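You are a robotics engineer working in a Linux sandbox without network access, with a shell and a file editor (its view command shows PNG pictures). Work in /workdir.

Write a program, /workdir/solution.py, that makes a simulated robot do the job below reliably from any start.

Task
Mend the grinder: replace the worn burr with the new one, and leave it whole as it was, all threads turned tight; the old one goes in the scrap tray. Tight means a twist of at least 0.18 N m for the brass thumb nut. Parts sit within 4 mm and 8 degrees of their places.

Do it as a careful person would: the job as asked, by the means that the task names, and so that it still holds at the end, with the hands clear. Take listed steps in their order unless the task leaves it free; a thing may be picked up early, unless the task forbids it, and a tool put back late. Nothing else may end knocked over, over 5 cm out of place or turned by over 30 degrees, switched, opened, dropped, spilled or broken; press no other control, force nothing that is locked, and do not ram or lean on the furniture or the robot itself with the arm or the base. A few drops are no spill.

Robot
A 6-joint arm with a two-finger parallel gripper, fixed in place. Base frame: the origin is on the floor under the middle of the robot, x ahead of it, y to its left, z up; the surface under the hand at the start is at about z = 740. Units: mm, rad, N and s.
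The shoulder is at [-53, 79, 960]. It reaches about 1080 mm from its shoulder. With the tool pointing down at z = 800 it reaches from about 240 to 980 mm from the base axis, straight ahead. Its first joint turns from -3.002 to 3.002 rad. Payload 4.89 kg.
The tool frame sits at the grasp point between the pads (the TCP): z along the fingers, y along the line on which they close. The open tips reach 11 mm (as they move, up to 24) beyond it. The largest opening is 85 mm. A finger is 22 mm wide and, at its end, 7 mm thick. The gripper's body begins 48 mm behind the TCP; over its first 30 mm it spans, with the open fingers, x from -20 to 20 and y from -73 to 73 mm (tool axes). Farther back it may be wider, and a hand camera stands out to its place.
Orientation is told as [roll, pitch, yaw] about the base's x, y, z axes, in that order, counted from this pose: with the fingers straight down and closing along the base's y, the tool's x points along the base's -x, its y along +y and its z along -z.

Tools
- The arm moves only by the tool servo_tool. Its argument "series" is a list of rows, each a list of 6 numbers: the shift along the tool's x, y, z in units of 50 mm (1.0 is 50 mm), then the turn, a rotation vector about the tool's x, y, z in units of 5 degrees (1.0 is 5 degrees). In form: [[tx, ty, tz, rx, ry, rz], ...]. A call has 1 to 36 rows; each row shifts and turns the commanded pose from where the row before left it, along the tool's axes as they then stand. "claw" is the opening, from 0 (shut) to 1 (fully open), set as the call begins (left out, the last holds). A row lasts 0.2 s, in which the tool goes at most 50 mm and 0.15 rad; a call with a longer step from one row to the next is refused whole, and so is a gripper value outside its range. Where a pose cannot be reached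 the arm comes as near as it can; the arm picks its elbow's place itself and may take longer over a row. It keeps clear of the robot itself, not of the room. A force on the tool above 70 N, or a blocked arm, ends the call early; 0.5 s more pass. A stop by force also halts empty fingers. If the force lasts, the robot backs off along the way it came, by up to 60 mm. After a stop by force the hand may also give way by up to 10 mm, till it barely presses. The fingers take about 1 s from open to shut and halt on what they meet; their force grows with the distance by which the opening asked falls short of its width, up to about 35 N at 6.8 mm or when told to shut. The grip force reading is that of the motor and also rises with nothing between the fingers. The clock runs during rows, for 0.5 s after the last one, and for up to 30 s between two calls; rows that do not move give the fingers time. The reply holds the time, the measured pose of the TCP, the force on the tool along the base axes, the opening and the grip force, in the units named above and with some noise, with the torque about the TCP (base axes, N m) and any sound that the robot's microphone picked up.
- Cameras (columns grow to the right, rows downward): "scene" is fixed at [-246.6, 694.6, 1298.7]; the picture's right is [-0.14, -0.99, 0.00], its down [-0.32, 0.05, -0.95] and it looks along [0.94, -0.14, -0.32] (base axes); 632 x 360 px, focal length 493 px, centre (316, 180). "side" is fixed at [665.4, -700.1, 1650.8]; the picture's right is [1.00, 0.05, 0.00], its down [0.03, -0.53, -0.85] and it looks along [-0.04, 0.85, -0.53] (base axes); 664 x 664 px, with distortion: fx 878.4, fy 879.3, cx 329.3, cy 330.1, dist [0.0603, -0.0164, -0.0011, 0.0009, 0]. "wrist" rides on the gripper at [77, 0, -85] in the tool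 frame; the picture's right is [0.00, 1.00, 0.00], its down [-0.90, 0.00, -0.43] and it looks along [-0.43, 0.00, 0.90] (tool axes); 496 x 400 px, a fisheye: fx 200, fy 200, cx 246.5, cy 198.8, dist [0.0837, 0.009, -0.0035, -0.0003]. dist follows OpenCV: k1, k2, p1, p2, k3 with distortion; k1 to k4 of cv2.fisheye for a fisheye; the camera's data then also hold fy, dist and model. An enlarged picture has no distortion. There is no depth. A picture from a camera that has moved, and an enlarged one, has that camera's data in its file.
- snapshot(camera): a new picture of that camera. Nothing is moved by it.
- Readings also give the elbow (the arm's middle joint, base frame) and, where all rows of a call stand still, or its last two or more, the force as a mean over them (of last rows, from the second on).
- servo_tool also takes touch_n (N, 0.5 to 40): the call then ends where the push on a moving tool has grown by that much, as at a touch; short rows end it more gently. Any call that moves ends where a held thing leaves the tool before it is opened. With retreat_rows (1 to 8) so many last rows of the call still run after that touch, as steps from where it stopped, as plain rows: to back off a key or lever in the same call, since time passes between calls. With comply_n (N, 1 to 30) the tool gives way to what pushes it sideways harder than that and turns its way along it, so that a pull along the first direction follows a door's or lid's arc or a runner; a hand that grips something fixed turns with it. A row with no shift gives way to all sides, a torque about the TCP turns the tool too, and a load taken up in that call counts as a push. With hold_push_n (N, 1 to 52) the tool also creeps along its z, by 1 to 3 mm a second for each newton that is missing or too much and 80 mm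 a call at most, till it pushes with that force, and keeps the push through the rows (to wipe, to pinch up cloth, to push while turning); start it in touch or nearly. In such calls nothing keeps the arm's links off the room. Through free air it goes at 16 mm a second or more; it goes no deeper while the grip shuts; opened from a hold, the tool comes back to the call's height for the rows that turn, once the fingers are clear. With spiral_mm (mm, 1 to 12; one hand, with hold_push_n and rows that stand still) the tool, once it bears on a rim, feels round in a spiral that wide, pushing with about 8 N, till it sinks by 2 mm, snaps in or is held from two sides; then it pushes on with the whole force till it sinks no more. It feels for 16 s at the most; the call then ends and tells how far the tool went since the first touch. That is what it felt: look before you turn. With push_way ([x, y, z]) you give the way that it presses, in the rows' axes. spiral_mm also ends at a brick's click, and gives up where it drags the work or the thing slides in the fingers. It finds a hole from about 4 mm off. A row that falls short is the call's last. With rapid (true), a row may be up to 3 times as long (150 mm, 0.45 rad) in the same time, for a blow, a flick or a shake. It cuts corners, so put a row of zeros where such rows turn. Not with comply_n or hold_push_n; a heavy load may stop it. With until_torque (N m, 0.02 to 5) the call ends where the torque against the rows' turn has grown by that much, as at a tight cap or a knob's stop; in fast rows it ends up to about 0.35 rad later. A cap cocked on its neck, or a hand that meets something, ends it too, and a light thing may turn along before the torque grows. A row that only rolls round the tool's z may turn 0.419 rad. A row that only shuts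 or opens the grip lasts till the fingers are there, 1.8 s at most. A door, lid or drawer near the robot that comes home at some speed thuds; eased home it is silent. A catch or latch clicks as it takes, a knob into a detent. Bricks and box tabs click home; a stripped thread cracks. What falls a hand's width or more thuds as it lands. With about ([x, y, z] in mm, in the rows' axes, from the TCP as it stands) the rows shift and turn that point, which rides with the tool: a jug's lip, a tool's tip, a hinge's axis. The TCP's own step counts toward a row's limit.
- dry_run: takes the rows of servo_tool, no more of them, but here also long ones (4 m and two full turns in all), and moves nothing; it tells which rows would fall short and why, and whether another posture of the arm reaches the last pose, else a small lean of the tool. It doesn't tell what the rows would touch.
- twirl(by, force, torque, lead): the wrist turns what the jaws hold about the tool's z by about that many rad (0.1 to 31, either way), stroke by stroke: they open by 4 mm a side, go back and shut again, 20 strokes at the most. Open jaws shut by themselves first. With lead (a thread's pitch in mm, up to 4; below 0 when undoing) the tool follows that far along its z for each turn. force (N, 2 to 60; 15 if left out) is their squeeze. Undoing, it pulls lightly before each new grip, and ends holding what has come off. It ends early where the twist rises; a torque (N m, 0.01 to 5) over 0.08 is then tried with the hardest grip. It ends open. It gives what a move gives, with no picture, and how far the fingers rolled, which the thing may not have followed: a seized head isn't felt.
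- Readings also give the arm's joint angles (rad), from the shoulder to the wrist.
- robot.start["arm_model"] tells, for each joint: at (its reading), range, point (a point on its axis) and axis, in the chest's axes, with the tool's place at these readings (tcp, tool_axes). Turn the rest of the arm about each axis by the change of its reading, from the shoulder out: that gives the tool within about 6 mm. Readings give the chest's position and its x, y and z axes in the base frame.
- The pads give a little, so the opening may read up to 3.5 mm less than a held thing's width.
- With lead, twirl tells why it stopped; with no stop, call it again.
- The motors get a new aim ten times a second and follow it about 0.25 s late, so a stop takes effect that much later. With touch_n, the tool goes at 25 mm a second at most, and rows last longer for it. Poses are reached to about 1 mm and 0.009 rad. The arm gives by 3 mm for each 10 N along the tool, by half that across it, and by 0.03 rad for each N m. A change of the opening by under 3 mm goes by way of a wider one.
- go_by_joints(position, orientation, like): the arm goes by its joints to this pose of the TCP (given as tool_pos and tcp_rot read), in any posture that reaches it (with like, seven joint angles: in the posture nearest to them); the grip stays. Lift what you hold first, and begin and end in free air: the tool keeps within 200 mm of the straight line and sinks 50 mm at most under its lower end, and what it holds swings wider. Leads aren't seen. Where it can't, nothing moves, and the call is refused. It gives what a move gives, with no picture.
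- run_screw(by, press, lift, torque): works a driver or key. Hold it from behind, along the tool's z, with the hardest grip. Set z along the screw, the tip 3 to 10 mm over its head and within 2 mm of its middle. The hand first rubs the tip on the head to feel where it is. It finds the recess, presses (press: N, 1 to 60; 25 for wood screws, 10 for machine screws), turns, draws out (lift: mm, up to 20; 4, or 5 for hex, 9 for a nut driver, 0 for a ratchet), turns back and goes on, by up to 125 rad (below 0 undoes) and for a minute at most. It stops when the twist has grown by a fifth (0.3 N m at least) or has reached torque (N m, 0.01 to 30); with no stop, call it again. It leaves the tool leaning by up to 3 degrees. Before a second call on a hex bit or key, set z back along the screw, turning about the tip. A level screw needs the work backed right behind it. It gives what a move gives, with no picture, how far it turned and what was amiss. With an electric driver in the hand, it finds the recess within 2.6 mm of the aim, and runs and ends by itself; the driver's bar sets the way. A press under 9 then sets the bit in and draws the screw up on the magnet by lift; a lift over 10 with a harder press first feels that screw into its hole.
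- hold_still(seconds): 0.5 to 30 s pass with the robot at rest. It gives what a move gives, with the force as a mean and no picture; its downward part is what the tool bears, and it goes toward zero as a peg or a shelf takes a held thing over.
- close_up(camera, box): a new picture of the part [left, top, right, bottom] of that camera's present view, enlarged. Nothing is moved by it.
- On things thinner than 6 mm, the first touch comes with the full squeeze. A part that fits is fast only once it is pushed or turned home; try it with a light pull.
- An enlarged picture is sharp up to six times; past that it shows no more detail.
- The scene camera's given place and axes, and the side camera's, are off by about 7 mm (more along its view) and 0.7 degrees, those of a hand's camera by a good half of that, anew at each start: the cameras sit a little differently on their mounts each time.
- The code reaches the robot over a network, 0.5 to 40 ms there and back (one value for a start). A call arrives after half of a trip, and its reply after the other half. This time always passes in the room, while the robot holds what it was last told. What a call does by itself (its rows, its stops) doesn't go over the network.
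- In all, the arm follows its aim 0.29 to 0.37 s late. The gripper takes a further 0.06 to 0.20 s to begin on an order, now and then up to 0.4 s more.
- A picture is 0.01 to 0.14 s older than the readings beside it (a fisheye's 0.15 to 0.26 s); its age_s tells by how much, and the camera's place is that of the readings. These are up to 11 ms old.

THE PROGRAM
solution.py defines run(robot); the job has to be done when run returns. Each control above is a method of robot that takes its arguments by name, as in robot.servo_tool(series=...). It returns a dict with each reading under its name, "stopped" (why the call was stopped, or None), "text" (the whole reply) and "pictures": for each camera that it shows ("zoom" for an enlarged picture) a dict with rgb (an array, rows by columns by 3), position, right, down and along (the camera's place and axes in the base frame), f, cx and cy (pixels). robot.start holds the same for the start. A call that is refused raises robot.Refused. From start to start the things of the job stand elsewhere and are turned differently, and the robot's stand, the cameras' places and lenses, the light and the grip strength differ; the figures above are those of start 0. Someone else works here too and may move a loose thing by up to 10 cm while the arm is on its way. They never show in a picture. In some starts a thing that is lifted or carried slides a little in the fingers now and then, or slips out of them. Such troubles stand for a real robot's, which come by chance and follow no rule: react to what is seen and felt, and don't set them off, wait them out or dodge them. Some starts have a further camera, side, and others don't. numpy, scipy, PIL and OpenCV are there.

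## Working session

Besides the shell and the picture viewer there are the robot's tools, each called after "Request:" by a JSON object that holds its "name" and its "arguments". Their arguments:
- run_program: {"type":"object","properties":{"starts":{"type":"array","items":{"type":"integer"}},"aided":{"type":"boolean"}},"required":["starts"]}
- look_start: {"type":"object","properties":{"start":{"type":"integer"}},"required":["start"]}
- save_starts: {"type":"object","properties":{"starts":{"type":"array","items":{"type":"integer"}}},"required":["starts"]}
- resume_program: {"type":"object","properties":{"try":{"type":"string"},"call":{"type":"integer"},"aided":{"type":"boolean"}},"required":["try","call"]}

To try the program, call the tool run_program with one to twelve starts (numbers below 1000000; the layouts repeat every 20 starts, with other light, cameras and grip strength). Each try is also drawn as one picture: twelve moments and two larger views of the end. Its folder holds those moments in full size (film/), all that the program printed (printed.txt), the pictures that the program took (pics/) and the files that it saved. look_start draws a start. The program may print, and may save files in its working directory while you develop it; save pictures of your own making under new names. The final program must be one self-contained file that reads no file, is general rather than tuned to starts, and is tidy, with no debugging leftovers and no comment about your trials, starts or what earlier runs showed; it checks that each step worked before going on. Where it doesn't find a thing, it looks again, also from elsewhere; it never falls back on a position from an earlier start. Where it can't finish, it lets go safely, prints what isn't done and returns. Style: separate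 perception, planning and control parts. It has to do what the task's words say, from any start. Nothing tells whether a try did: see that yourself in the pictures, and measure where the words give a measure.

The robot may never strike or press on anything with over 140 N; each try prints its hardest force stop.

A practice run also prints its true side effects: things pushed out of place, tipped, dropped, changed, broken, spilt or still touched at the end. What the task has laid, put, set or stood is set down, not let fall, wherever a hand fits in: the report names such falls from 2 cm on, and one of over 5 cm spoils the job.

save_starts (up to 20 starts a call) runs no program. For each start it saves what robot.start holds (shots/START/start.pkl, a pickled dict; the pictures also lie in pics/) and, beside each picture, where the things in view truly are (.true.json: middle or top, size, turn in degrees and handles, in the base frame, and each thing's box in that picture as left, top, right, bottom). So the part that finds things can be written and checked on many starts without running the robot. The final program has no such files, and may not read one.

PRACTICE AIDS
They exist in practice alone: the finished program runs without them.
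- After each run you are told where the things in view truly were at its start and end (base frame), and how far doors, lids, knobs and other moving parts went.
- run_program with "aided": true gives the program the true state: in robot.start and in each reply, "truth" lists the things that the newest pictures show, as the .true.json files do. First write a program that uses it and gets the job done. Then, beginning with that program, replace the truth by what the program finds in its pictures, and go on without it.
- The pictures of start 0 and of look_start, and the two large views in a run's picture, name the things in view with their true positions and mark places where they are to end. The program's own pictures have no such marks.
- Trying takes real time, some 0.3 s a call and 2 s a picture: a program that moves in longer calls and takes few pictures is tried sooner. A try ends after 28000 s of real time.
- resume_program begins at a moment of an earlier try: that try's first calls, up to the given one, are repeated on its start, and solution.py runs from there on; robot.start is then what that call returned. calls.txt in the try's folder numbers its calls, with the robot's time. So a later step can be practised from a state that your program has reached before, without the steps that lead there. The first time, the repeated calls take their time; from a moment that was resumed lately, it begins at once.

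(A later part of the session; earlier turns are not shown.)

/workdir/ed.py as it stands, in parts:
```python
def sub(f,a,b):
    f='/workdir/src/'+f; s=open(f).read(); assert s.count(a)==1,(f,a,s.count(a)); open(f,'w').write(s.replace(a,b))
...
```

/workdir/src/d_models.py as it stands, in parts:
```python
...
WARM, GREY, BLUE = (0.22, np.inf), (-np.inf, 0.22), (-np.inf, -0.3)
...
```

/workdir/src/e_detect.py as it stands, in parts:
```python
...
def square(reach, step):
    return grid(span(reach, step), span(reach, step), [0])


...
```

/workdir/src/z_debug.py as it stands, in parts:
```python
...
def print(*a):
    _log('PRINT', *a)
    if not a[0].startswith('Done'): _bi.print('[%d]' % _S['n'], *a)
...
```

View /tmp/m.png

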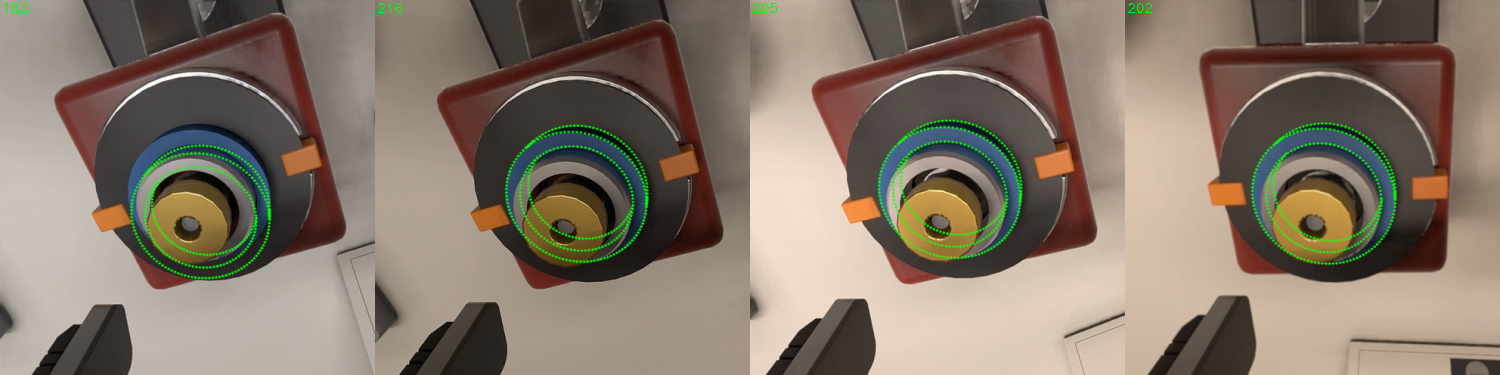

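```bash
cd /workdir; ls; wc -l src/*; cat src/d_models.py; cat src/e_detect.py
```

```text
aided.py
base.py
build.sh
calls.sh
dv.py
ed.py
ev.sh
exp.py
exp_orbit.py
final_v5.py
lib0.py
mk.sh
mont.py
pics
pt.py
ref.pkl
runs
samp.py
shots
show.py
solution.py
src
src_v1
src_v2
src_v3
src_v4
src_v5
src_v6
src_v7
start0
t1.py
t10.py
t11.py
t12.py
t13.py
t14.py
t15.py
t16.py
t17.py
t18.py
t19.py
t2.py
t20.py
t21.py
t22.py
t23.py
t24.py
t25.py
t26.py
t27.py
t28.py
t29.py
t3.py
t30.py
t31.py
t32.py
t33.py
t34.py
t35.py
t36.py
t37.py
t38.py
t39.py
t4.py
t40.py
t41.py
t42.py
t43.py
t5.py
t6.py
t7.py
t8.py
t9.py
  222 src/a_geometry.py
  270 src/c_vision.py
  275 src/d_models.py
  248 src/e_detect.py
  323 src/f_planning.py
  259 src/g_control.py
  218 src/h_looking.py
  173 src/i_job.py
   64 src/z_debug.py
   29 src/z_drop.py
 2081 total
# =============================================================================
# What the things look like. Each has its origin under its middle, and z up.
# =============================================================================

TABLE_HEIGHT = 740.0
THREAD_PITCH = 1.25
TIGHT_TORQUE = 0.18
WARM, GREY, BLUE = (0.22, np.inf), (-np.inf, 0.22), (-np.inf, -0.3)


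def rectangle(x0, x1, y0, y1, z):
    return [(x0, y0, z), (x1, y0, z), (x1, y1, z), (x0, y1, z), (x0, y0, z)]


@dataclass(frozen=True)
class Hold:
    """A place by which a part can be gripped."""
    height: float           # over the part's foot
    width: float            # between the pads
    opening: float          # of the fingers, to pass it
    leeway: float = 0.0     # how much higher or lower it may be
    offset: float = 0.0     # from the part's axis
    endwise: bool = False   # whether the pads press along that axis

    def felt(self, width, slack):
        """Whether fingers that halt at this width have it between them."""
        return width > 0.8 and abs(width - self.width) < slack


@dataclass(eq=False)
class Part:
    name: str
    shape: Shape
    seat: float             # its foot over the table, when fitted
    entry: float            # how far above the seat it first meets the grinder
    proof: float            # the share of its edges that must show, for it to count as seen
    top_hold: Hold          # where the fingertips are when it is gripped from above
    holds: tuple            # where the pads can grip it in other attitudes
    rests: tuple            # the tilts, in degrees, at which it can lie still
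    play: float = 0.8       # how far off the shaft it may seem when fitted
    facets: int = 24        # the number of directions from which it can be gripped from above
    period: float = 0.0     # the turn after which it sits the same; 0 if any turn will do
    keyed: bool = False     # whether its turn can be seen
    tabs: np.ndarray = None  # points on its orange tabs
    even: bool = False      # whether it is the same upside down
    tint: tuple = None      # the limits of its warmth over the table's, where that tells it apart

    @property
    def radius(self):
        return self.shape.corners[:, 0].max()

    @property
    def height(self):
        return self.shape.corners[:, 1].max()

    @property
    def size(self):
        """How far it extends from its middle."""
        return np.hypot(self.radius, self.height / 2)

    @property
    def lean(self):
        """How far it may lean when it is let go, and still come to stand."""
        return 0.55 * np.arctan2(self.shape.corners[1, 0], self.height / 2)

    def middle(self, pose):
        return pose.apply(UP * self.height / 2)

    def extent(self, pose):
        """The heights of its lowest and its highest point."""
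        r, z = self.shape.corners.T
        along, across = pose.p[2] + z * np.cos(pose.tilt), r * np.sin(pose.tilt)
        return (along - across).min(), (along + across).max()

    def resting(self, R, spot):
        """Its pose when turned by R, with its middle over the spot and its lowest point on that level."""
        pose = Pose(spot - R @ UP * self.height / 2, R)
        return pose.shifted(UP * (spot[2] - self.extent(pose)[0]))

    def turned_like(self, pose, former):
        """The pose, spun about its axis toward the former one as far as it then looks the same."""
        spin = bearing(swing(former.axis, pose.axis) @ former.R[:, 0] @ pose.R)
        return pose.spun(spin - wrap(spin, self.period) if self.keyed else spin)

    def nearest_rest(self, pose):
        return min(np.radians(self.rests), key=lambda tilt: abs(tilt - pose.tilt))

    def settled(self, pose, level):
        """The pose that it is likely to take when let go over that level."""
        tilt = self.nearest_rest(pose)
        axis = heading(bearing(pose.axis)) * np.sin(tilt) + UP * np.cos(tilt)
        return self.resting(swing(pose.axis, axis) @ pose.R, at_height(self.middle(pose), level))

    def solid(self, pose):
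        return Turned(pose, self.shape.profile)


BURR_SHAPE = Shape([(4.5, 0), (18, 0), (18, 6), (16.4, 14), (12, 24), (4.5, 24), (4.5, 0)],
                   rims=[0, 1, 4, 5], soft=[2, 3], spacing=1.2)
BURR = dict(shape=BURR_SHAPE, seat=115, entry=46, proof=0.5, rests=(0, 114, 180), top_hold=Hold(2, 35, 47),
            holds=(Hold(4.5, 35.5, 42, 2), Hold(12, 24, 31, endwise=True)))
WORN_BURR = Part('worn burr', tint=WARM, **BURR)
NEW_BURR = Part('new burr', tint=GREY, **BURR)
AUGER = Part(
    'auger',
    Shape([(4.4, 0), (11, 0), (11, 12), (4.4, 12), (4.4, 0)], rims=[0, 1, 2, 3],
          lobes={0: 0.25, 1: 0.6, 2: 0.6, 3: 0.25}, spacing=1.0),
    seat=139, entry=22, proof=0.53, rests=(0, 90), facets=6, period=np.pi / 3, keyed=True, even=True, tint=GREY,
    top_hold=Hold(2, 21.4, 38), holds=(Hold(6, 22, 28, 4), Hold(6, 12, 18, endwise=True)))
NUT = Part(
    'thumb nut',
    Shape([(4.5, 0), (8, 0), (8, 4), (13.9, 4.1), (13.9, 14.8), (4.6, 15), (4.5, 0)],
          rims=[0, 1, 3, 4, 5], spacing=1.2),
    seat=151, entry=10, proof=0.53, rests=(0, 90, 180), play=0.0, tint=WARM,
    top_hold=Hold(4, 27, 42), holds=(Hold(9.5, 27.5, 34, 3.5), Hold(7.5, 15, 21, endwise=True)))
CARRIER = Part(
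    'ring carrier',
    Shape([(16.5, 0), (36, 0), (36, 7), (45, 7), (45, 12), (28, 12), (28, 23), (22, 23), (22, 33.5),
           (20.5, 35), (16.5, 35), (16.5, 0)], rims=[4, 5, 6, 10], soft=[1, 3, 8, 9],
          lines=[rectangle(35, 50, -5, 5, 13), rectangle(-50, -35, -5, 5, 13)], spacing=2.0),
    seat=117, entry=49, proof=0.47, rests=(0, 136, 180), play=2.3, period=np.pi, keyed=True,
    tabs=grid([-48, -45, -42, -39, 39, 42, 45, 48], span(5, 0.5), [13]),
    top_hold=Hold(25, 44, 62), holds=(Hold(30, 44, 54, 2), Hold(3, 72, 84, 1)))
GASKET = Part(
    'gasket',
    Shape([(22.4, 0), (27.8, 0), (27.8, 11), (22.4, 11), (22.4, 0)], rims=[0, 1, 2, 3], spacing=1.5),
    seat=129, entry=23, proof=0.4, rests=(0, 90), play=2.6, period=2 * np.pi, even=True, tint=BLUE,
    top_hold=Hold(3, 55, 68), holds=(Hold(5.5, 55, 66, 2), Hold(5.5, 11, 18, endwise=True)))
HOPPER = Part(
    'hopper',
    Shape([(22.3, 0), (26, 0), (26, 15), (50, 60), (50, 85), (47, 85), (47, 61), (20.7, 12.5),
           (22.3, 12), (22.3, 0)], rims=[0, 4, 5, 7], soft=[1, 3]),
    seat=140, entry=26, proof=0.4, rests=(0, 68, 180), play=2.6, period=2 * np.pi,
    top_hold=Hold(67, 4, 26, offset=48.2),
    holds=(Hold(74, 4, 26, offset=48.2), Hold(74, 4, 26, offset=-48.2), Hold(8, 52, 66, 2)))
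LID = Part(
    'lid',
    Shape([(0, 0), (46, 0), (46, 7), (50.8, 7.7), (50.8, 9.9), (11, 11.5), (11.5, 26.5), (10, 28), (0, 28)],
          rims=[5], soft=[1, 3, 4, 6, 7]),
    seat=218, entry=7, proof=0.65, rests=(0, 156), play=3.3, period=2 * np.pi, tint=GREY,
    top_hold=Hold(13, 23, 45), holds=(Hold(21, 23, 40, 3),))

# In the order of taking off, and of fitting. The gasket rides on the carrier, unless that is upset.
COVERS = [LID, HOPPER, CARRIER, NUT, AUGER]
STACK = [NEW_BURR, AUGER, NUT, CARRIER, GASKET, HOPPER, LID]

# The grinder's origin is under its shaft; its slots lie along x and its front looks along -y.
BODY_TOP = rectangle(-54, 54, -54, 54, 106)
GRINDER_BODY = Shape(lines=[BODY_TOP, [(-56.5, -60, 8), (-56.5, -116, 8), (56.5, -116, 8), (56.5, -60, 8)]])
GRINDER_TOP = Shape(
    [(0, 106), (46.8, 106), (46.8, 123), (38, 123), (38, 110), (20.8, 110), (20.8, 115), (4, 115), (4, 160),
     (3.1, 161), (0, 161)], rims=[2, 3, 6, 9], spacing=2.0,
    lines=[BODY_TOP] + [[(38 * a, 7.4 * b, 123), (46 * a, 8.6 * b, 123)] for a in (-1, 1) for b in (-1, 1)])
TRAY = Shape(lines=[[(-55, 50 * side, 28), (55, 50 * side, 28)] for side in (-1, 1)]
             + [[(65 * side, -40, 28), (65 * side, 40, 28)] for side in (-1, 1)])
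TRAY_FLOOR = 4.0
CARD = Shape(lines=[[(-210, 0, 1), (210, 0, 1), (210, 152, 266), (-210, 152, 266), (-210, 0, 1)]], spacing=8.0)


def grinder_solids(pose):
    return [Block(pose, (-55, -55, 0), (55, 55, 108)), Block(pose, (-57, -116, 0), (57, 57, 10)),
            Block(pose, (-16, -90, 30), (16, -55, 85)), Turned(pose, GRINDER_TOP.profile)]


def tray_solids(pose):
    return [Block(pose, (-65, -50, 0), (65, 50, TRAY_FLOOR))] \
        + [Block(pose, (-65, 46 * side, 0), (65, 50 * side, 28)) for side in (-1, 1)] \
        + [Block(pose, (61 * side, -50, 0), (65 * side, 50, 28)) for side in (-1, 1)]


def card_solids(pose):
    return [Block(pose @ Pose(R=turn(EX * np.arctan2(266, 152))), (-210, 0, -165), (210, 308, 0))]


FULL_OPENING = 85.0
TOOL_DOWN = np.diag([-1.0, 1.0, -1.0])
CAMERA_PLACE = np.array([77.0, 0, -85])
CAMERA_BLOCK = (38, -20, -130), (100, 20, -82)


def tip_reach(width):
    """How far the fingertips stand beyond the TCP."""
    return np.sqrt(57.15 ** 2 - (width / 2 - 5.3) ** 2) - 32.85


def hand_blocks(tool, width):
    """The four pieces of the two fingertips, then the rest of the hand but for its camera."""
    y, z = width / 2, tip_reach(width)
    finger = [((-11, y, z - 12), (11, y + 7, z)), ((-11, y, z - 41), (11, y + 13, z - 12)),
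              ((-14, y, z - 55), (14, y + 32, z - 41)), ((-20, 0, -100), (20, min(75, y + 55), min(z - 55, -40)))]
    return [Block(tool, np.multiply(low, (1, side, 1)), np.multiply(high, (1, side, 1)))
            for low, high in finger for side in (-1, 1)] \
        + [Block(tool, (-36, -36, -280), (36, 36, -100)), Block(tool, (-54, -17, -125), (-31, 17, -83))]


class Scene:
    """What is believed of the table and the things on it."""

    def __init__(self):
        self.level = TABLE_HEIGHT
        self.table = self.grinder = self.tray = self.card = self.missing = None
        self.poses = {}
        self.turns = {}

    def seat(self, part):
        return self.grinder @ Pose.level(UP * part.seat, self.turns.get(part, 0.0))

    def move_grinder(self, pose):
        """Takes the grinder to be at this pose, with all that sits on it."""
        for part, old in self.poses.items():
            if self.on_axis(part, old):
                self.poses[part] = pose @ self.grinder.inverse() @ old
        self.grinder = pose

    def solids(self, but=None):
        fixed = [(self.grinder, grinder_solids), (self.tray, tray_solids), (self.card, card_solids)]
        return [solid for pose, build in fixed if pose for solid in build(pose)] \
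            + [part.solid(pose) for part, pose in self.poses.items() if part not in (but, self.missing)]

    def distance(self, points, but=None):
        """From each point to the nearest thing that stands on the table."""
        nearest = np.full(points.shape[:-1], 1e3)
        for solid in self.solids(but):
            nearest = np.minimum(nearest, solid.distance(points))
        return nearest

    def room(self, points, but=None):
        """From each point to the table or the nearest thing on it."""
        return np.minimum(self.distance(points, but), points[..., 2] - self.level)

    def neighbours(self, part, pose):
        """The parts that lie beside this one, but not in the tray; the topmost first."""
        near = [other for other, at in self.poses.items()
                if other is not part and self.on_table(other, at) == self.on_table(part, pose)
                and apart(at.p, pose.p) < other.radius + part.radius + 60 and not self.in_tray(at.p)]
        return sorted(near, key=lambda other: -other.extent(self.poses[other])[1])

    def screens(self):
        """What hides parts that lie behind it."""
        return [Block(self.grinder, (-52, -52, 0), (52, 52, 102))] if self.grinder else []

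    @property
    def berth(self):
        """The further room that the hand keeps from everything, since a missing part may lie on it."""
        return 2 * self.missing.radius if self.missing else 0.0

    def on_axis(self, part, pose):
        return apart(part.middle(pose), self.grinder.p) < 8 and pose.p[2] > self.level + 100

    def seated(self, part, pose):
        return (self.on_axis(part, pose) and abs(pose.p[2] - self.level - part.seat) < 2.5
                and pose.tilt < np.radians(4))

    def corrected(self, part, pose):
        """The pose, rid of the errors that the part's seat or the table rules out."""
        if self.seated(part, pose):
            return Pose.level(at_height(pose.p, self.level + part.seat), pose.yaw)
        if pose.tilt < 0.09 and abs(pose.p[2] - self.level) < 2.5:
            return Pose.level(at_height(part.middle(pose), self.level), pose.yaw)
        return pose.shifted(UP * max(0, self.level - part.extent(pose)[0]))

    def twisted(self, part, pose):
        return part.keyed and abs(wrap(pose.yaw - self.seat(part).yaw, part.period)) > np.radians(6)

    def on_table(self, part, pose):
        return part.extent(pose)[0] < self.level + 15

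    def in_tray(self, point):
        return self.tray is not None and (np.abs(self.tray.local(point))[:2] < (58, 43)).all()

    def floor(self, point):
        """The height of the table, or of the tray's floor, under a point."""
        return self.level + TRAY_FLOOR * self.in_tray(point)


# =============================================================================
# Perception: finding the things
# =============================================================================

ON_LEVEL = freedom([3 * EX, 3 * EY])
SLIDING = freedom([3 * EX, 3 * EY], [0.05 * UP])


def square(reach, step):
    return grid(span(reach, step), span(reach, step), [0])


def ground_points(view, pixels, z):
    """Where the rays through these pixels meet the level z, and whether they do so nearby."""
    xy = (np.asarray(pixels, float) - view.middle) / view.focal
    if view.fisheye:
        a = np.linspace(0, 1.5, 60)
        bent = a * np.polyval([*view.lens[::-1], 1], a * a)
        xy = unit(xy) * np.tan(np.interp(np.linalg.norm(xy, axis=1), bent, a))[:, None]
    rays = unit(np.c_[xy, np.ones(len(xy))]) @ view.camera.R.T
    lengths = (z - view.camera.p[2]) / np.minimum(rays[:, 2], -1e-3)
    return view.camera.p + rays * lengths[:, None], lengths < 2000


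def red_pixels(view):
    red, green, blue = cv2.GaussianBlur(view.rgb, (0, 0), 1).astype(float).transpose(2, 0, 1)
    mask = (red > 1.8 * green) & (red > 1.8 * blue) & (green < 1.45 * blue + 4) & (red > 40)
    return cv2.morphologyEx(mask.astype(np.uint8), cv2.MORPH_CLOSE, np.ones((7, 7), np.uint8))


def spot_red_body(view, level):
    """Rough places of red things of about the grinder's size, the likeliest first."""
    _, _, stats, centres = cv2.connectedComponentsWithStats(red_pixels(view))
    points, near = ground_points(view, centres, level + 60)
    places = []
    for point, area in zip(points[1:][near[1:]], stats[1:, cv2.CC_STAT_AREA][near[1:]]):
        size = area / view.scale(point) ** 2
        if 2000 < size < 30000 and 250 < apart(point, 0) < 1100:
            places.append((size, at_height(point, level)))
    return [place for _, place in sorted(places, key=lambda entry: -entry[0])]


def find_fixture(shape, views, around, shifts, step, yaws):
    """The support and pose of a thing that stands level, at one of these shifts and turns."""
    fits = []
    for _, pose in scan(shape, [Pose.level(around, yaw) for yaw in yaws], views, shifts, step)[:3]:
        pose = refine(shape, pose, views, SLIDING * 3, 1.5 * step)
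        turned = [pose.spun(by) for by in span(0.04, 0.02)]
        finer = scan(shape, turned, views, square(step, step / 4), step / 4)[0][1]
        fits += [pose, refine(shape, finer, views, SLIDING, step / 3)]
    return max(((support(shape, pose, views), pose) for pose in fits), key=lambda fit: fit[0])


def find_body(view, guess):
    """The support and pose of the grinder's body, which its colour tells from the square base before it."""
    fits = [find_fixture(GRINDER_BODY, [view], guess, square(105, 5), 5, yaws) for yaws in circle(48).reshape(4, -1)]
    reds = [red_pixels(view)[cover(view, grinder_solids(pose)[:1], 2)].sum() for _, pose in fits]
    return max((fit for fit, red in zip(fits, reds) if red >= 0.94 * max(reds)), key=lambda fit: fit[0])


def calibrate(views, lid, mount):
    """The wrist camera's true mount and the lid's pose, from views of the lid from all sides."""
    misfits = []
    for view in views:
        pose = scan(LID.shape, [lid], [view], square(16, 2), 2)[0][1]
        pose = refine(LID.shape, pose, [view], freedom(4 * np.eye(3)), 4.0)
        misfits.append(match_edges(LID.shape, pose, [view], 0.6))

    def place(x):
        trial = mount @ Pose(3 * x[:3], turn(0.006 * x[3:6]))
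        for view in views:
            view.camera = view.tool @ trial
        return trial, lid.shifted(x[6:] * [20, 20, 1])

    def misfit(x, softness):
        pose = place(x)[1]
        return np.concatenate([each(pose) for each in misfits]) / softness

    x = np.zeros(9)
    for softness in (30, 8, 2):
        x = solve(lambda trial: misfit(trial, softness), x)
    for reach in (1.0, 0.5):
        misfits = [match_edges(LID.shape, place(x)[1], views, reach)]
        x = solve(lambda trial: misfit(trial, 1), x)
    return place(x)


class TableMap:
    """Where the table shows bare, on a grid round the grinder."""

    STEP = 5.0

    def __init__(self, views, middle):
        self.origin = middle - 800 * FLAT
        cells = np.arange(0, 1600, self.STEP)
        self.points = (self.origin + grid(cells, cells, [0])).reshape(len(cells), len(cells), 3)
        near = apart(self.points, middle) < 250
        self.bare = np.zeros(near.shape, bool)
        colours = []
        for view in views:
            uv = view.project(self.points)
            calm = (view.tensor(1.0)[0][..., 0] < 0.02 ** 2) & (view.rgb.max(2) > 60)
            patches = view.sample(ndimage.label(ndimage.binary_opening(calm))[0], uv) * view.shows(uv)
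            seen = patches == np.bincount(patches[near & (patches > 0)], minlength=2).argmax()
            self.bare |= seen & (patches > 0)
            colours.append(view.sample(view.rgb, uv[seen & near]))
        self.warmth = warmth(np.vstack(colours))
        whole = np.zeros(near.shape, np.uint8)
        cv2.fillConvexPoly(whole, cv2.convexHull(np.argwhere(self.bare)[:, ::-1].astype(np.int32)), 1)
        self._to_edge = ndimage.distance_transform_edt(whole) * self.STEP
        self._to_clutter = ndimage.distance_transform_edt(self.bare) * self.STEP

    def _look_up(self, image, points):
        at = np.clip(np.rint((points - self.origin)[..., :2] / self.STEP), 0, len(image) - 1).astype(int)
        return image[at[..., 0], at[..., 1]]

    def to_edge(self, points):
        return self._look_up(self._to_edge, points)

    def to_clutter(self, points):
        return self._look_up(self._to_clutter, points)

    def cells(self, every):
        points = self.points[::every, ::every].reshape(-1, 3)
        return points[self.to_edge(points) > 0]


def warmth(colours):
    """How much redder than blue these colours are."""
    colours = colours.astype(float) + 5
    return float(np.median(np.log(colours[:, 0] / colours[:, 2])))


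def find_on_table(shape, views, scene, every, yaws, proof):
    """The pose of a fixture anywhere on the table, or None."""
    cells = scene.table.cells(every)
    cells = cells[(apart(cells, scene.grinder.p) > 110) & (scene.table.to_clutter(cells) < 20)]
    quality, pose = find_fixture(shape, views, scene.grinder.p, (cells - scene.grinder.p) * FLAT,
                                 every * TableMap.STEP, scene.grinder.yaw + np.radians(yaws))
    return pose if quality > proof else None


def cover(view, solids, margin):
    """The pixels on which these solids show."""
    mask = np.zeros(view.size[::-1], np.uint8)
    for solid in solids:
        points = solid.points(20)
        points = points[view.camera.local(points)[:, 2] > 20]
        if len(points) > 2:
            outline = np.clip(view.project(points), -8000, 8000).astype(np.int32)
            cv2.fillConvexPoly(mask, cv2.convexHull(outline), 1)
    return ndimage.distance_transform_edt(mask == 0) < margin if mask.any() else mask > 0


def strange_spots(view, scene, part):
    """Places on the table where the view shows a thing that is not accounted for, the most like the part first."""
    free = ~cover(view, [*scene.solids(but=part), *view.screens], 6)
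    weighted = np.dstack([np.log(view.rgb + 20.0), np.ones(free.shape)]) * free[..., None]
    fine, coarse = [blurred[..., :3] / (blurred[..., 3:] + 1e-6)
                    for blurred in (cv2.GaussianBlur(weighted, (0, 0), blur) for blur in (1.2, 4))]
    busy = free & (np.abs(fine - coarse).max(2) > 0.03)
    points, near = ground_points(view, np.argwhere(busy)[:, ::-1], scene.level)
    busy[busy] = near & (scene.table.to_edge(points) > 15)
    busy = ndimage.binary_fill_holes(ndimage.binary_closing(busy, iterations=4))
    labels, count = ndimage.label(ndimage.binary_opening(busy, np.ones((7, 7))))
    spots = []
    for label in range(1, count + 1):
        points = ground_points(view, np.argwhere(labels == label)[:, ::-1], scene.level + part.height / 2)[0]
        (x, y), sides, _ = cv2.minAreaRect(points[:, :2].astype(np.float32))
        spots.append((np.abs(np.log(np.divide(sides, 2 * part.radius + 6))).max(), np.array([x, y, scene.level])))
    return [spot for misfit, spot in sorted(spots, key=lambda entry: entry[0]) if misfit < 1]


def or_better(part, pose, views, leeway):
    """The support and the pose as it is, or fitted with more leeway if that is clearly better."""
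    freer = refine(part.shape, pose, views, leeway, 3.0)
    plain, better = support(part.shape, pose, views), support(part.shape, freer, views)
    differs = angle(freer.axis, pose.axis) > np.radians(2) or np.linalg.norm(freer.p - pose.p) > 1.5
    return (better, freer) if differs and better > plain + 0.06 else (plain, pose)


def right_colour(part, pose, views, scene):
    if part.tint is None:
        return True
    colours = np.vstack([view.colours(part.solid(pose).points(3)) for view in views])
    return part.tint[0] < warmth(colours) - scene.table.warmth < part.tint[1]


def orange(colours):
    red, green, blue = np.log(colours.T + 10.0)
    return np.clip(np.minimum(red - green, green - blue), 0.1, 0.3).mean()


def find_turn(part, pose, views):
    """The pose, spun to where the part's orange tabs or its lobes show."""
    if not part.keyed:
        return pose
    spins = [pose.spun(by) for by in span(part.period / 2, 0.02)]
    if part.tabs is None:
        return scan(part.shape, spins, views, np.zeros((1, 3)), 1.0)[0][1]
    return max(spins, key=lambda spin: sum(orange(view.colours(spin.apply(part.tabs))) for view in views))


def find_part(part, guess, views, scene):
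    """The support and pose of a part that lies about as guessed."""
    step = 1.0 if part.radius < 30 else 2.0
    pose = find_turn(part, scan(part.shape, [guess], views, square(12, step), step)[0][1], views)
    turns = [0.1 * UP] * bool(part.keyed or np.sin(pose.tilt) > 0.2)
    pose = refine(part.shape, pose, views, freedom([3 * EX, 3 * EY], turns), 1.5 * step)
    if not right_colour(part, pose, views, scene):
        return 0.0, None
    turns = [0.05 * pose.R[:, 0], 0.05 * pose.R[:, 1]] + [0.1 * pose.axis] * part.keyed
    return or_better(part, pose, views, freedom(3 * np.eye(3), turns))


def find_anyhow(part, views, scene, middle, reach):
    """The support and pose of a part that lies in any attitude, within reach of the middle along each axis."""
    step = max(2.0, part.radius / 11)
    poses = [Pose(middle - axis * part.height / 2, swing(UP, axis))
             for axis in sphere(200) if axis[2] > 0 or not part.even]
    ranked, guesses = sweep(part.shape, poses, views, middle, reach, step, partial(scene.room, but=part)), []
    for pose in ranked:
        if len(guesses) < 8 and all(np.linalg.norm(pose.p - other.p) > 4 * step or angle(pose.axis, other.axis) > 0.35
                                    for other in guesses):
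            guesses += [pose] if part.even else [pose, min(ranked, key=lambda other: other.axis @ pose.axis)]
    fits = [fit_freely(part, pose, views, 1.5 * step) for pose in guesses]
    fits = [pose for pose in fits if scene.room(part.solid(pose).points(5), part).min() > -2 - step]
    fits = [(support(part.shape, pose, views), pose) for pose in fits if right_colour(part, pose, views, scene)]
    return max(fits, key=lambda fit: fit[0], default=(0.0, None))


def fit_freely(part, pose, views, reach):
    """Fits a part that may be shifted, tipped and turned."""
    tips = [0.2 * pose.R[:, 0], 0.2 * pose.R[:, 1]]
    pose = find_turn(part, refine(part.shape, pose, views, freedom(3 * np.eye(3), tips), reach), views)
    return refine(part.shape, pose, views, freedom(3 * np.eye(3), tips + [0.1 * pose.axis] * part.keyed), reach / 2)


def find_in_hand(part, pose, view):
    """The support and pose of a held part, which may have slid or tipped between the pads."""
    x, y, z = view.tool.R.T
    slides = grid(span(5, 1), [0], np.arange(-4.0, 13)) @ view.tool.R.T
    pose = find_turn(part, scan(part.shape, [pose], [view], slides, 1.0)[0][1], [view])
    shifts, spin = [2 * x, y, 2 * z], [0.05 * pose.axis] * part.keyed
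    pose = refine(part.shape, pose, [view], freedom(shifts, spin), 1.5)
    return or_better(part, pose, [view], freedom(shifts, spin + [0.1 * x, 0.1 * y]))
```

```bash
cd /workdir; cat src/h_looking.py; cat t43.py; cat t42.py; ls -la /tmp/gask.pkl
```

```text
# =============================================================================
# Looking: takes the camera to where things are, and keeps the scene up to date
# =============================================================================

CLOSE_SLANT, HIGH_SLANT = 0.37, 0.12
ORBIT = (-2.2, -0.75, 0.75, 2.2)
# Yaw, pitch and roll of the tool, and the lid's place in its frame, for calibrating the camera.
CALIBRATION = [(0, 0, 0, (-40, 0, 210)), (1.5, 0, 0.3, (0, 0, 110)), (1.5, 0, 0, (0, 0, 72)),
               (0, -0.35, 0, (0, 0, 72)), (0, 0, 0, (30, -40, 72)), (0, 0, 0, (30, 40, 72)), (0, 0, 0, (0, 0, 72)),
               (-1.5, 0, 0, (0, 0, 72)), (-1.5, 0, 0, (60, 0, 100)), (-1.5, 0.2, 0, (-30, 0, 150))]
# How far short of the grinder and to its left the hand stands, and its lean, for a view of the table.
OVERVIEWS = [(260, 0, 0.25), (170, -230, 0.0), (170, 230, 0.3)]


class Lookout:
    def __init__(self, robot, hand, camera, planner, scene):
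        self.robot, self.hand, self.camera, self.planner, self.scene = robot, hand, camera, planner, scene

    def get_bearings(self):
        """Finds the grinder, calibrates the camera on its lid, and finds what else is on the table."""
        scene = self.scene
        scene.grinder = self.find_grinder()
        scene.poses = {part: scene.seat(part) for part in [*COVERS, WORN_BURR]}
        self.calibrate()
        self.map_table()
        return self.locate(NEW_BURR)

    def overview(self, target, short, aside, lean):
        outward = unit(target * FLAT)
        spot = outward * np.clip(apart(target, 0) - short, 350, 680) + aside * np.cross(UP, outward)
        tool = Pose(at_height(spot, self.scene.level + 420), reaching(target, 0, lean))
        self.hand.travel(self.planner.within_reach(tool))
        return self.camera.snapshot()

    def views(self, point, radius, distance):
        """Two enlarged views of a point from different sides."""
        views = []
        for tool in self.planner.vantage(point, distance, CLOSE_SLANT, (-30, 30)):
            self.hand.travel(tool)
            views.append(self.camera.zoom(point, radius))
        return views

    def orbit(self, point, radius, distance):
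        """Enlarged views of a point from all round, as far as the arm gets there."""
        views = []
        for yaw in ORBIT:
            with suppress(Setback):
                self.hand.travel(self.planner.vantage(point, distance, CLOSE_SLANT, yaws=[yaw])[0])
                views.append(self.camera.zoom(point, radius))
        return views

    def grinder_guesses(self):
        level = self.scene.level
        if self.scene.grinder:
            yield self.scene.grinder.p
        yield from spot_red_body(View(self.robot.snapshot(camera='scene')['pictures']['scene']), level)
        yield from spot_red_body(self.camera.snapshot(), level)
        for way in bearing(self.hand.arm.pose.p) + np.array([0, 0.6, -0.6]):
            yield from spot_red_body(self.overview(600 * heading(way), 250, 0, 0.25), level)

    def find_grinder(self):
        for guess in self.grinder_guesses():
            quality, pose = find_body(self.overview(guess, *OVERVIEWS[0]), guess)
            if quality > 0.5:
                return pose
        raise Setback('the grinder is not to be seen')

    def calibrate(self):
        scene, views = self.scene, []
        middle = scene.seat(LID).apply(UP * 10)
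        for yaw, pitch, roll, place in CALIBRATION:
            R = reaching(middle, yaw) @ turn(EY * pitch) @ turn(-EX * roll)
            tool = Pose(middle - R @ place, R)
            if self.planner.posture(tool) is not None:
                self.hand.travel(tool)
                views.append(self.camera.zoom(middle, 65))
        mount, lid = calibrate(views, scene.seat(LID), self.camera.mount)
        if support(LID.shape, lid, views) < 0.5:
            raise Setback('the lid does not show clearly enough to calibrate the camera')
        self.camera.mount, scene.level = mount, lid.p[2] - LID.seat
        scene.move_grinder(Pose.level(at_height(lid.p, scene.level), scene.grinder.yaw))

    def map_table(self):
        scene = self.scene
        views = [self.overview(scene.grinder.p, *place) for place in OVERVIEWS]
        scene.table = TableMap(views, scene.grinder.p)
        scene.tray = find_on_table(TRAY, views, scene, 1, np.arange(0, 180, 10), 0.5) or scene.tray
        scene.card = find_on_table(CARD, views, scene, 3, span(80, 5), 0.4) or scene.card

    def look_round(self):
        """Finds anew all that stands on the table, but for the parts."""
        pose = self.find_grinder()
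        if apart(pose.p, self.scene.grinder.p) > 5:
            self.scene.move_grinder(pose)
        self.map_table()

    def locate_tray(self):
        scene = self.scene
        for distance in (175, 240, 240):
            if scene.tray:
                self.hand.travel(self.planner.vantage(scene.tray.p, distance, CLOSE_SLANT)[0])
                view = self.camera.zoom(scene.tray.p + UP * 25, 130)
                quality, pose = find_fixture(TRAY, [view], scene.tray.p, square(100, 4), 4, circle(36)[:18])
                if quality > 0.45:
                    scene.tray = pose
                    return
            self.look_round()
        raise Setback('the scrap tray is not to be seen')

    def locate_shaft(self):
        scene = self.scene
        for _ in range(3):
            views = self.views(scene.grinder.apply(UP * 125), 70, 190)
            quality, pose = find_fixture(GRINDER_TOP, views, scene.grinder.p, square(12, 1.5), 1.5, [scene.grinder.yaw])
            if quality > 0.4:
                if apart(pose.p, scene.grinder.p) > 0.8:
                    scene.move_grinder(pose)
                return
            self.look_round()
        raise Setback('the shaft is not to be seen')

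    def sightings(self, part, centre):
        """Places round the centre where a high view shows something that may be the part."""
        try:
            self.hand.travel(self.planner.vantage(centre + UP * 110, 320, HIGH_SLANT)[0])
        except Setback:
            return []
        return strange_spots(self.camera.zoom(centre, 260), self.scene, part)[:3]

    def tiles(self, near, spacing):
        """The centres of high views that cover the table, the nearest first."""
        centres = near + square(660, spacing)
        centres = centres[(self.scene.table.to_edge(centres) > 0) & (np.abs(apart(centres, 0) - 620) < 430)]
        return centres[np.argsort(apart(centres, near))]

    def likely_places(self, part):
        """Where the middle of a missing part may be, ever less likely, and how far from there along each axis."""
        scene, close = self.scene, 14 + 0.4 * part.radius
        near = part.middle(scene.poses[part]) if part in scene.poses else scene.grinder.p

        def between(point, reach, low, high):
            return at_height(point, scene.level + (low + high) / 2), np.array([reach, reach, (high - low) / 2])

        def on_table(point, reach):
            return between(point, reach, 0, part.size + 16)

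        def sighted(centres):
            return (on_table(spot, close) for centre in centres for spot in self.sightings(part, centre))

        def on_grinder():
            return between(scene.grinder.p, 62, 108, part.seat + part.entry + part.height + 4)

        def beside_grinder():
            return [on_table(scene.grinder.apply(side), 62) for side in 95 * np.array([-EY, EX, -EX, EY])]

        if part not in scene.poses:
            yield from sighted(self.tiles(near, 330))
        elif apart(near, scene.grinder.p) < 130:
            yield on_grinder() if near[2] > scene.level + 100 else on_table(near, close)
            yield from sighted([scene.grinder.p])
            yield from beside_grinder()
        else:
            if near[2] < scene.level + 70:
                yield on_table(near, close)
            yield from sighted([at_height(near, scene.level)])
        for spacing in (330, 220):
            self.look_round()
            yield from sighted(self.tiles(near, spacing))
            yield on_grinder()
            if scene.tray:
                yield on_table(scene.tray.p, 62)
            yield from beside_grinder()
            yield on_table(near, 62)

    def inspect(self, part, middle, reach):
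        """The pose of a part that lies in any attitude within reach of the middle; or None."""
        radius = 1.15 * reach[0] + part.radius
        views = self.orbit(middle, radius, 160 + 0.7 * radius)
        if len(views) < 2:
            return None
        quality, pose = find_anyhow(part, views, self.scene, middle, reach)
        if reach[0] > 50 and quality > 0.8 * part.proof:
            return self.inspect(part, part.middle(pose), np.full(3, 6 + 0.2 * part.radius))
        return pose if quality > part.proof else None

    def confirm(self, part):
        """The pose of a part that lies about where it is believed to; or None."""
        guess = self.scene.poses[part]
        with suppress(Setback):
            views = self.views(part.middle(guess), 1.25 * part.radius + 12, 140 + 0.3 * part.radius + part.height / 2)
            quality, pose = find_part(part, guess, views, self.scene)
            return pose if quality > part.proof else None

    def search(self, part):
        self.scene.missing = part
        for middle, reach in self.likely_places(part):
            pose = self.inspect(part, middle, reach)
            if pose:
                self.scene.missing = None
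                return pose
        raise Stuck(f'the {part.name} is not to be seen')

    def locate(self, part):
        """Finds a part from close by, wherever it has got to, and returns its pose."""
        scene = self.scene
        if part is GASKET:
            scene.poses.setdefault(GASKET, scene.seat(GASKET))
        expected = part in scene.poses and part is not scene.missing
        pose = (self.confirm(part) if expected else None) or self.search(part)
        pose = part.turned_like(pose, scene.poses.get(part, pose))
        if scene.seated(part, pose) and apart(pose.p, scene.grinder.p) > part.play:
            scene.move_grinder(Pose(at_height(pose.p, scene.level), scene.grinder.R))
        if part is CARRIER and pose.tilt > np.pi / 2:
            scene.poses.setdefault(GASKET, Pose(at_height(pose.apply(UP * CARRIER.height), scene.level)))
        scene.poses[part] = scene.corrected(part, pose)
        return scene.poses[part]


from t27 import *
C=pickle.load(open('/tmp/gask.pkl','rb')); R=[]
for run,n,ds,p in C:
    D={d['n']:d for d in ds}; V=views_of(D,n,2); S=sc(ds[-1]); g=S.seat(GASKET)
    s=scan(GASKET.shape,[g],V,square(12,1.),1.)[0][1]
    q,pose=find_part(GASKET,g,V,S)
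    w=warmth(np.vstack([v.colours(GASKET.solid(pose or g).points(3)) for v in V]))-S.table.warmth
    R.append((q,w,apart(s.p,p),pose and apart(pose.p,p),pose and S.seated(GASKET,pose),run,n,V,pose or s))
R.sort(key=lambda r:r[0]); pick=R[:2]+sorted(R,key=lambda r:-r[1])[:2]
for r in R[:5]+pick[2:]: print(np.round(r[:3],2),r[3:7])
print('scan err',np.percentile([r[2] for r in R],[50,90,100]),'all seated',all(r[4] for r in R))
sheet([draw(r[7][0],GASKET.shape,r[8]) for r in pick],4,size=375,labels=[r[5] for r in pick],gamma=0.8)
from t27 import *
C=[]
for run in sorted(os.listdir('runs')):
    if not re.match('03[0-3]',run) or not os.path.exists('runs/%s/data.pkl'%run): continue
    D=pics(run)
    for l in open('runs/%s/log.txt'%run):
        m=re.match(r'\[(\d+) \d+\] FIND_PART ring carrier v(\d) q (\S+) \[(.*?)\] yaw (\S+)',l)
        if not m or float(m[3])<0.5: continue
        n=int(m[1]); S=sc(D[n]); p=np.array(m[4].split(),float); t=[t for t in D[n]['truth'] if t['name']=='hopper gasket']
        if p[2]<840 or not t or t[0]['centre'][2]<860: continue
        C.append((run[-3:],n,[D[x] for x in sorted(D) if x<=n][-2:],p))
pickle.dump(C,open('/tmp/gask.pkl','wb'))
-rw-r--r-- 1 agent agent 136390791 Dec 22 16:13 /tmp/gask.pkl
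```

```bash
cd /workdir; cat src/i_job.py
```

```text
# =============================================================================
# The job
# =============================================================================

ATTEMPTS = 20


class Job:
    def __init__(self, robot):
        self.robot, self.scene, self.arm = robot, Scene(), Arm(robot)
        camera = Camera(robot, self.arm, self.scene)
        self.planner = Planner(self.scene, Kinematics(robot.start))
        self.hand = Hand(self.arm, camera, self.planner, self.scene)
        self.lookout = Lookout(robot, self.hand, camera, self.planner, self.scene)
        self.fallen = set()
        self.tight = self.shaken = False

    def steps(self):
        """(what the step is, an attempt at it that tells whether it is done), in order."""
        return [('look the table over', self.lookout.get_bearings),
                *[(f'take off the {part.name}', self.step(part, self.is_parked, self.park)) for part in COVERS],
                ('put the worn burr in the scrap tray', self.step(WORN_BURR, self.is_scrapped, self.scrap)),
                *[(f'fit the {part.name}', self.step(part, self.is_fitted, self.fit)) for part in STACK]]

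    def step(self, part, done, act):
        """An attempt that looks at the part, and acts on it unless the look shows that the step is done."""
        def attempt():
            pose = self.lookout.locate(part)
            if done(part, pose):
                return True
            try:
                act(part, pose)
            except Blocked:
                self.make_room(part, pose)
            return False
        return attempt

    def achieve(self, attempt):
        for _ in range(ATTEMPTS):
            try:
                if attempt():
                    return
            except (Setback, self.robot.Refused) as trouble:
                print(f'Trying again: {trouble}.')
                self.shaken = True
                self.let_go(trouble)
        raise Stuck(f'{ATTEMPTS} attempts have failed')

    def take(self, part, tool, hold):
        """Grips the part and lifts it; tells whether it came free."""
        self.hand.take(part, tool, hold)
        self.fallen.discard(part)
        return self.hand.lift()

    def pick(self, part, pose, choices):
        """Takes the part, by any grip, for the first of these goals that it can be brought to; returns those."""
        plan = (self.planner.pickup(part, top_grips(part), choices[:1])
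                or self.planner.pickup(part, other_grips(self.scene, part, pose), choices))
        if plan is None:
            raise Blocked(f'there is no clear way to take the {part.name}')
        tool, hold, goals = plan
        self.tight = self.tight and part is not NUT
        if self.take(part, tool, hold) or (part is NUT and self.scene.on_axis(part, pose) and self.hand.unscrew()):
            return goals
        self.hand.release()
        return None

    def park(self, part, pose):
        """Stands the part on the free table, or failing that, lays it there so that it is easier to take."""
        if part.keyed and self.scene.seated(part, pose):
            self.scene.turns.setdefault(part, wrap(pose.yaw - self.scene.grinder.yaw, part.period))
        goals = self.pick(part, pose, [self.table_goals(part, pose, tilt) for tilt in np.radians(part.rests)])
        if goals:
            self.hand.set_down(goals)

    def table_goals(self, part, pose, tilt):
        return partial(rest_goals, self.planner.places(part, pose.p, tilt), tilt)

    def make_room(self, part, pose):
        """Parks the topmost of the parts that crowd this one."""
        crowd = self.scene.neighbours(part, pose)
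        if not crowd:
            raise Setback(f'there is no clear way to take the {part.name}')
        self.shaken = True
        self.park(crowd[0], self.lookout.locate(crowd[0]))

    def is_parked(self, part, pose):
        return self.scene.on_table(part, pose) and pose.tilt < 0.1 and not self.scene.in_tray(pose.p)

    def scrap(self, part, pose):
        if self.scene.tray is None:
            self.lookout.locate_tray()
        tilts = sorted(np.radians(part.rests), key=lambda tilt: abs(tilt - pose.tilt))
        goals = self.pick(part, pose, [partial(tray_goals, self.scene, tilt) for tilt in tilts])
        if goals:
            self.lookout.locate_tray()
            self.hand.set_down(goals)

    def is_scrapped(self, part, pose):
        if not self.scene.on_table(part, pose):
            return False
        self.lookout.locate_tray()
        if not self.scene.in_tray(part.middle(pose)) or part in self.fallen:
            return False
        self.lookout.locate_shaft()
        return True

    def fit(self, part, pose):
        if self.shaken and self.scene.on_table(part, pose):
            return self.check_under(part)
        goals = partial(seat_goals, self.scene)
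        plan = self.planner.pickup(part, top_grips(part), [goals])
        astray = self.shaken and not self.scene.on_axis(part, pose)
        if plan is None or astray or (part is NUT and self.tight):
            return self.park(part, pose)
        if self.take(part, *plan[:2]):
            return self.hand.start_thread(goals) if part is NUT else self.hand.insert(goals)
        if part is NUT and self.scene.on_axis(part, pose):
            self.tight = self.hand.tighten()
        self.hand.release()

    def check_under(self, part):
        """Makes sure, after a setback, that what the part is to be fitted on is still in place."""
        if part is STACK[0]:
            self.lookout.locate_shaft()
        else:
            self.achieve(self.step(STACK[STACK.index(part) - 1], self.is_fitted, self.fit))
        self.shaken = False

    def is_fitted(self, part, pose):
        return (self.scene.seated(part, pose) and not self.scene.twisted(part, pose)
                and part not in self.fallen and (part is not NUT or self.tight))

    def let_go(self, trouble):
        """Frees the hand after a setback, without letting anything fall."""
        hand, part = self.hand, self.hand.held
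        if part is None:
            return
        if not isinstance(trouble, Dropped):
            try:
                if hand.lift():
                    pose = hand.held_pose()
                    return hand.set_down(self.table_goals(part, pose, part.nearest_rest(pose)))
            except Dropped as loss:
                trouble = loss
            except (Setback, self.robot.Refused):
                self.arm.probe(self.scene.level, 4)
        if isinstance(trouble, Dropped):
            self.fallen.add(part)
            self.scene.missing = part
        hand.release()

    def withdraw(self):
        """Takes the empty hand up and back, clear of the work."""
        here = self.arm.pose.p
        tool = Pose(at_height(450 * unit(here * FLAT), self.scene.level + 420), reaching(here))
        try:
            self.hand.travel(self.planner.within_reach(tool))
        except (Setback, self.robot.Refused) as trouble:
            print(f'The hand is not fully withdrawn: {trouble}.')


def run(robot):
    job = Job(robot)
    steps = job.steps()
    try:
        while steps:
            job.achieve(steps[0][1])
            print(f'Done: {steps.pop(0)[0]}.')
    except (Stuck, Setback, robot.Refused) as trouble:
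        print(f'Stopped: {trouble}. Not done: {"; ".join(name for name, _ in steps)}.')
        job.let_go(trouble)
    job.withdraw()
```

```bash
cd /workdir; cat ed.py; python3 - <<'E'
from ed import *
sub('d_models.py',"""    play: float = 0.8       # how far off the shaft it may seem when fitted
""","""    play: float = 0.8       # how far off the shaft it may seem when fitted
    stray: float = 12.0     # how far from where it is expected a first look searches for it
""")
sub('d_models.py',"""seat=129, entry=23, proof=0.4, rests=(0, 90), play=2.6, period=2 * np.pi, even=True, tint=BLUE,""",
"""seat=129, entry=23, proof=0.32, rests=(0, 90), play=2.6, stray=4, period=2 * np.pi, even=True, tint=BLUE,""")
sub('e_detect.py',"views, square(12, step), step)[0][1], views)","views, square(part.stray, step), step)[0][1], views)")
E
sed -i 's/square(12,1.)/square(4,1.)/' t43.py; cat >> t43.py <<'E'
print(np.percentile([r[1] for r in R],[0,5,50,95,100]), np.percentile([r[0] for r in R],[0,5,50,95,100]), np.percentile([r[3] or 99 for r in R],[50,95,100]))
E
time python3 t43.py
```

```text
def sub(f,a,b):
    f='/workdir/src/'+f; s=open(f).read(); assert s.count(a)==1,(f,a,s.count(a)); open(f,'w').write(s.replace(a,b))
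def between(f,a,b,new):
    f='/workdir/src/'+f; s=open(f).read(); i=s.index(a); j=s.index(b,i) if b else len(s); open(f,'w').write(s[:i]+new+s[j:])
[ 0.42 -0.76  0.25] (np.float64(0.2193810350195897), np.True_, '216', 80)
[ 0.49 -0.74  0.12] (np.float64(0.3336421121364485), np.True_, '194', 82)
[ 0.5  -0.79  0.39] (np.float64(0.3007084672280016), np.True_, '164', 287)
[ 0.51 -0.7   0.42] (np.float64(0.24478703804127694), np.True_, '171', 82)
[ 0.52 -0.79  0.16] (np.float64(0.120550558544717), np.True_, '170', 302)
[ 0.6  -0.68  0.56] (np.float64(0.2895218824633917), np.True_, '205', 358)
[ 0.65 -0.69  0.21] (np.float64(0.2719065028207694), np.True_, '202', 387)
scan err [0.32 0.78 1.  ] all seated True
[-0.83 -0.82 -0.78 -0.7  -0.68] [0.42 0.52 0.58 0.67 0.69] [0.23 0.63 0.87]
real	0m20.594s
user	0m19.995s
sys	0m0.762s
```

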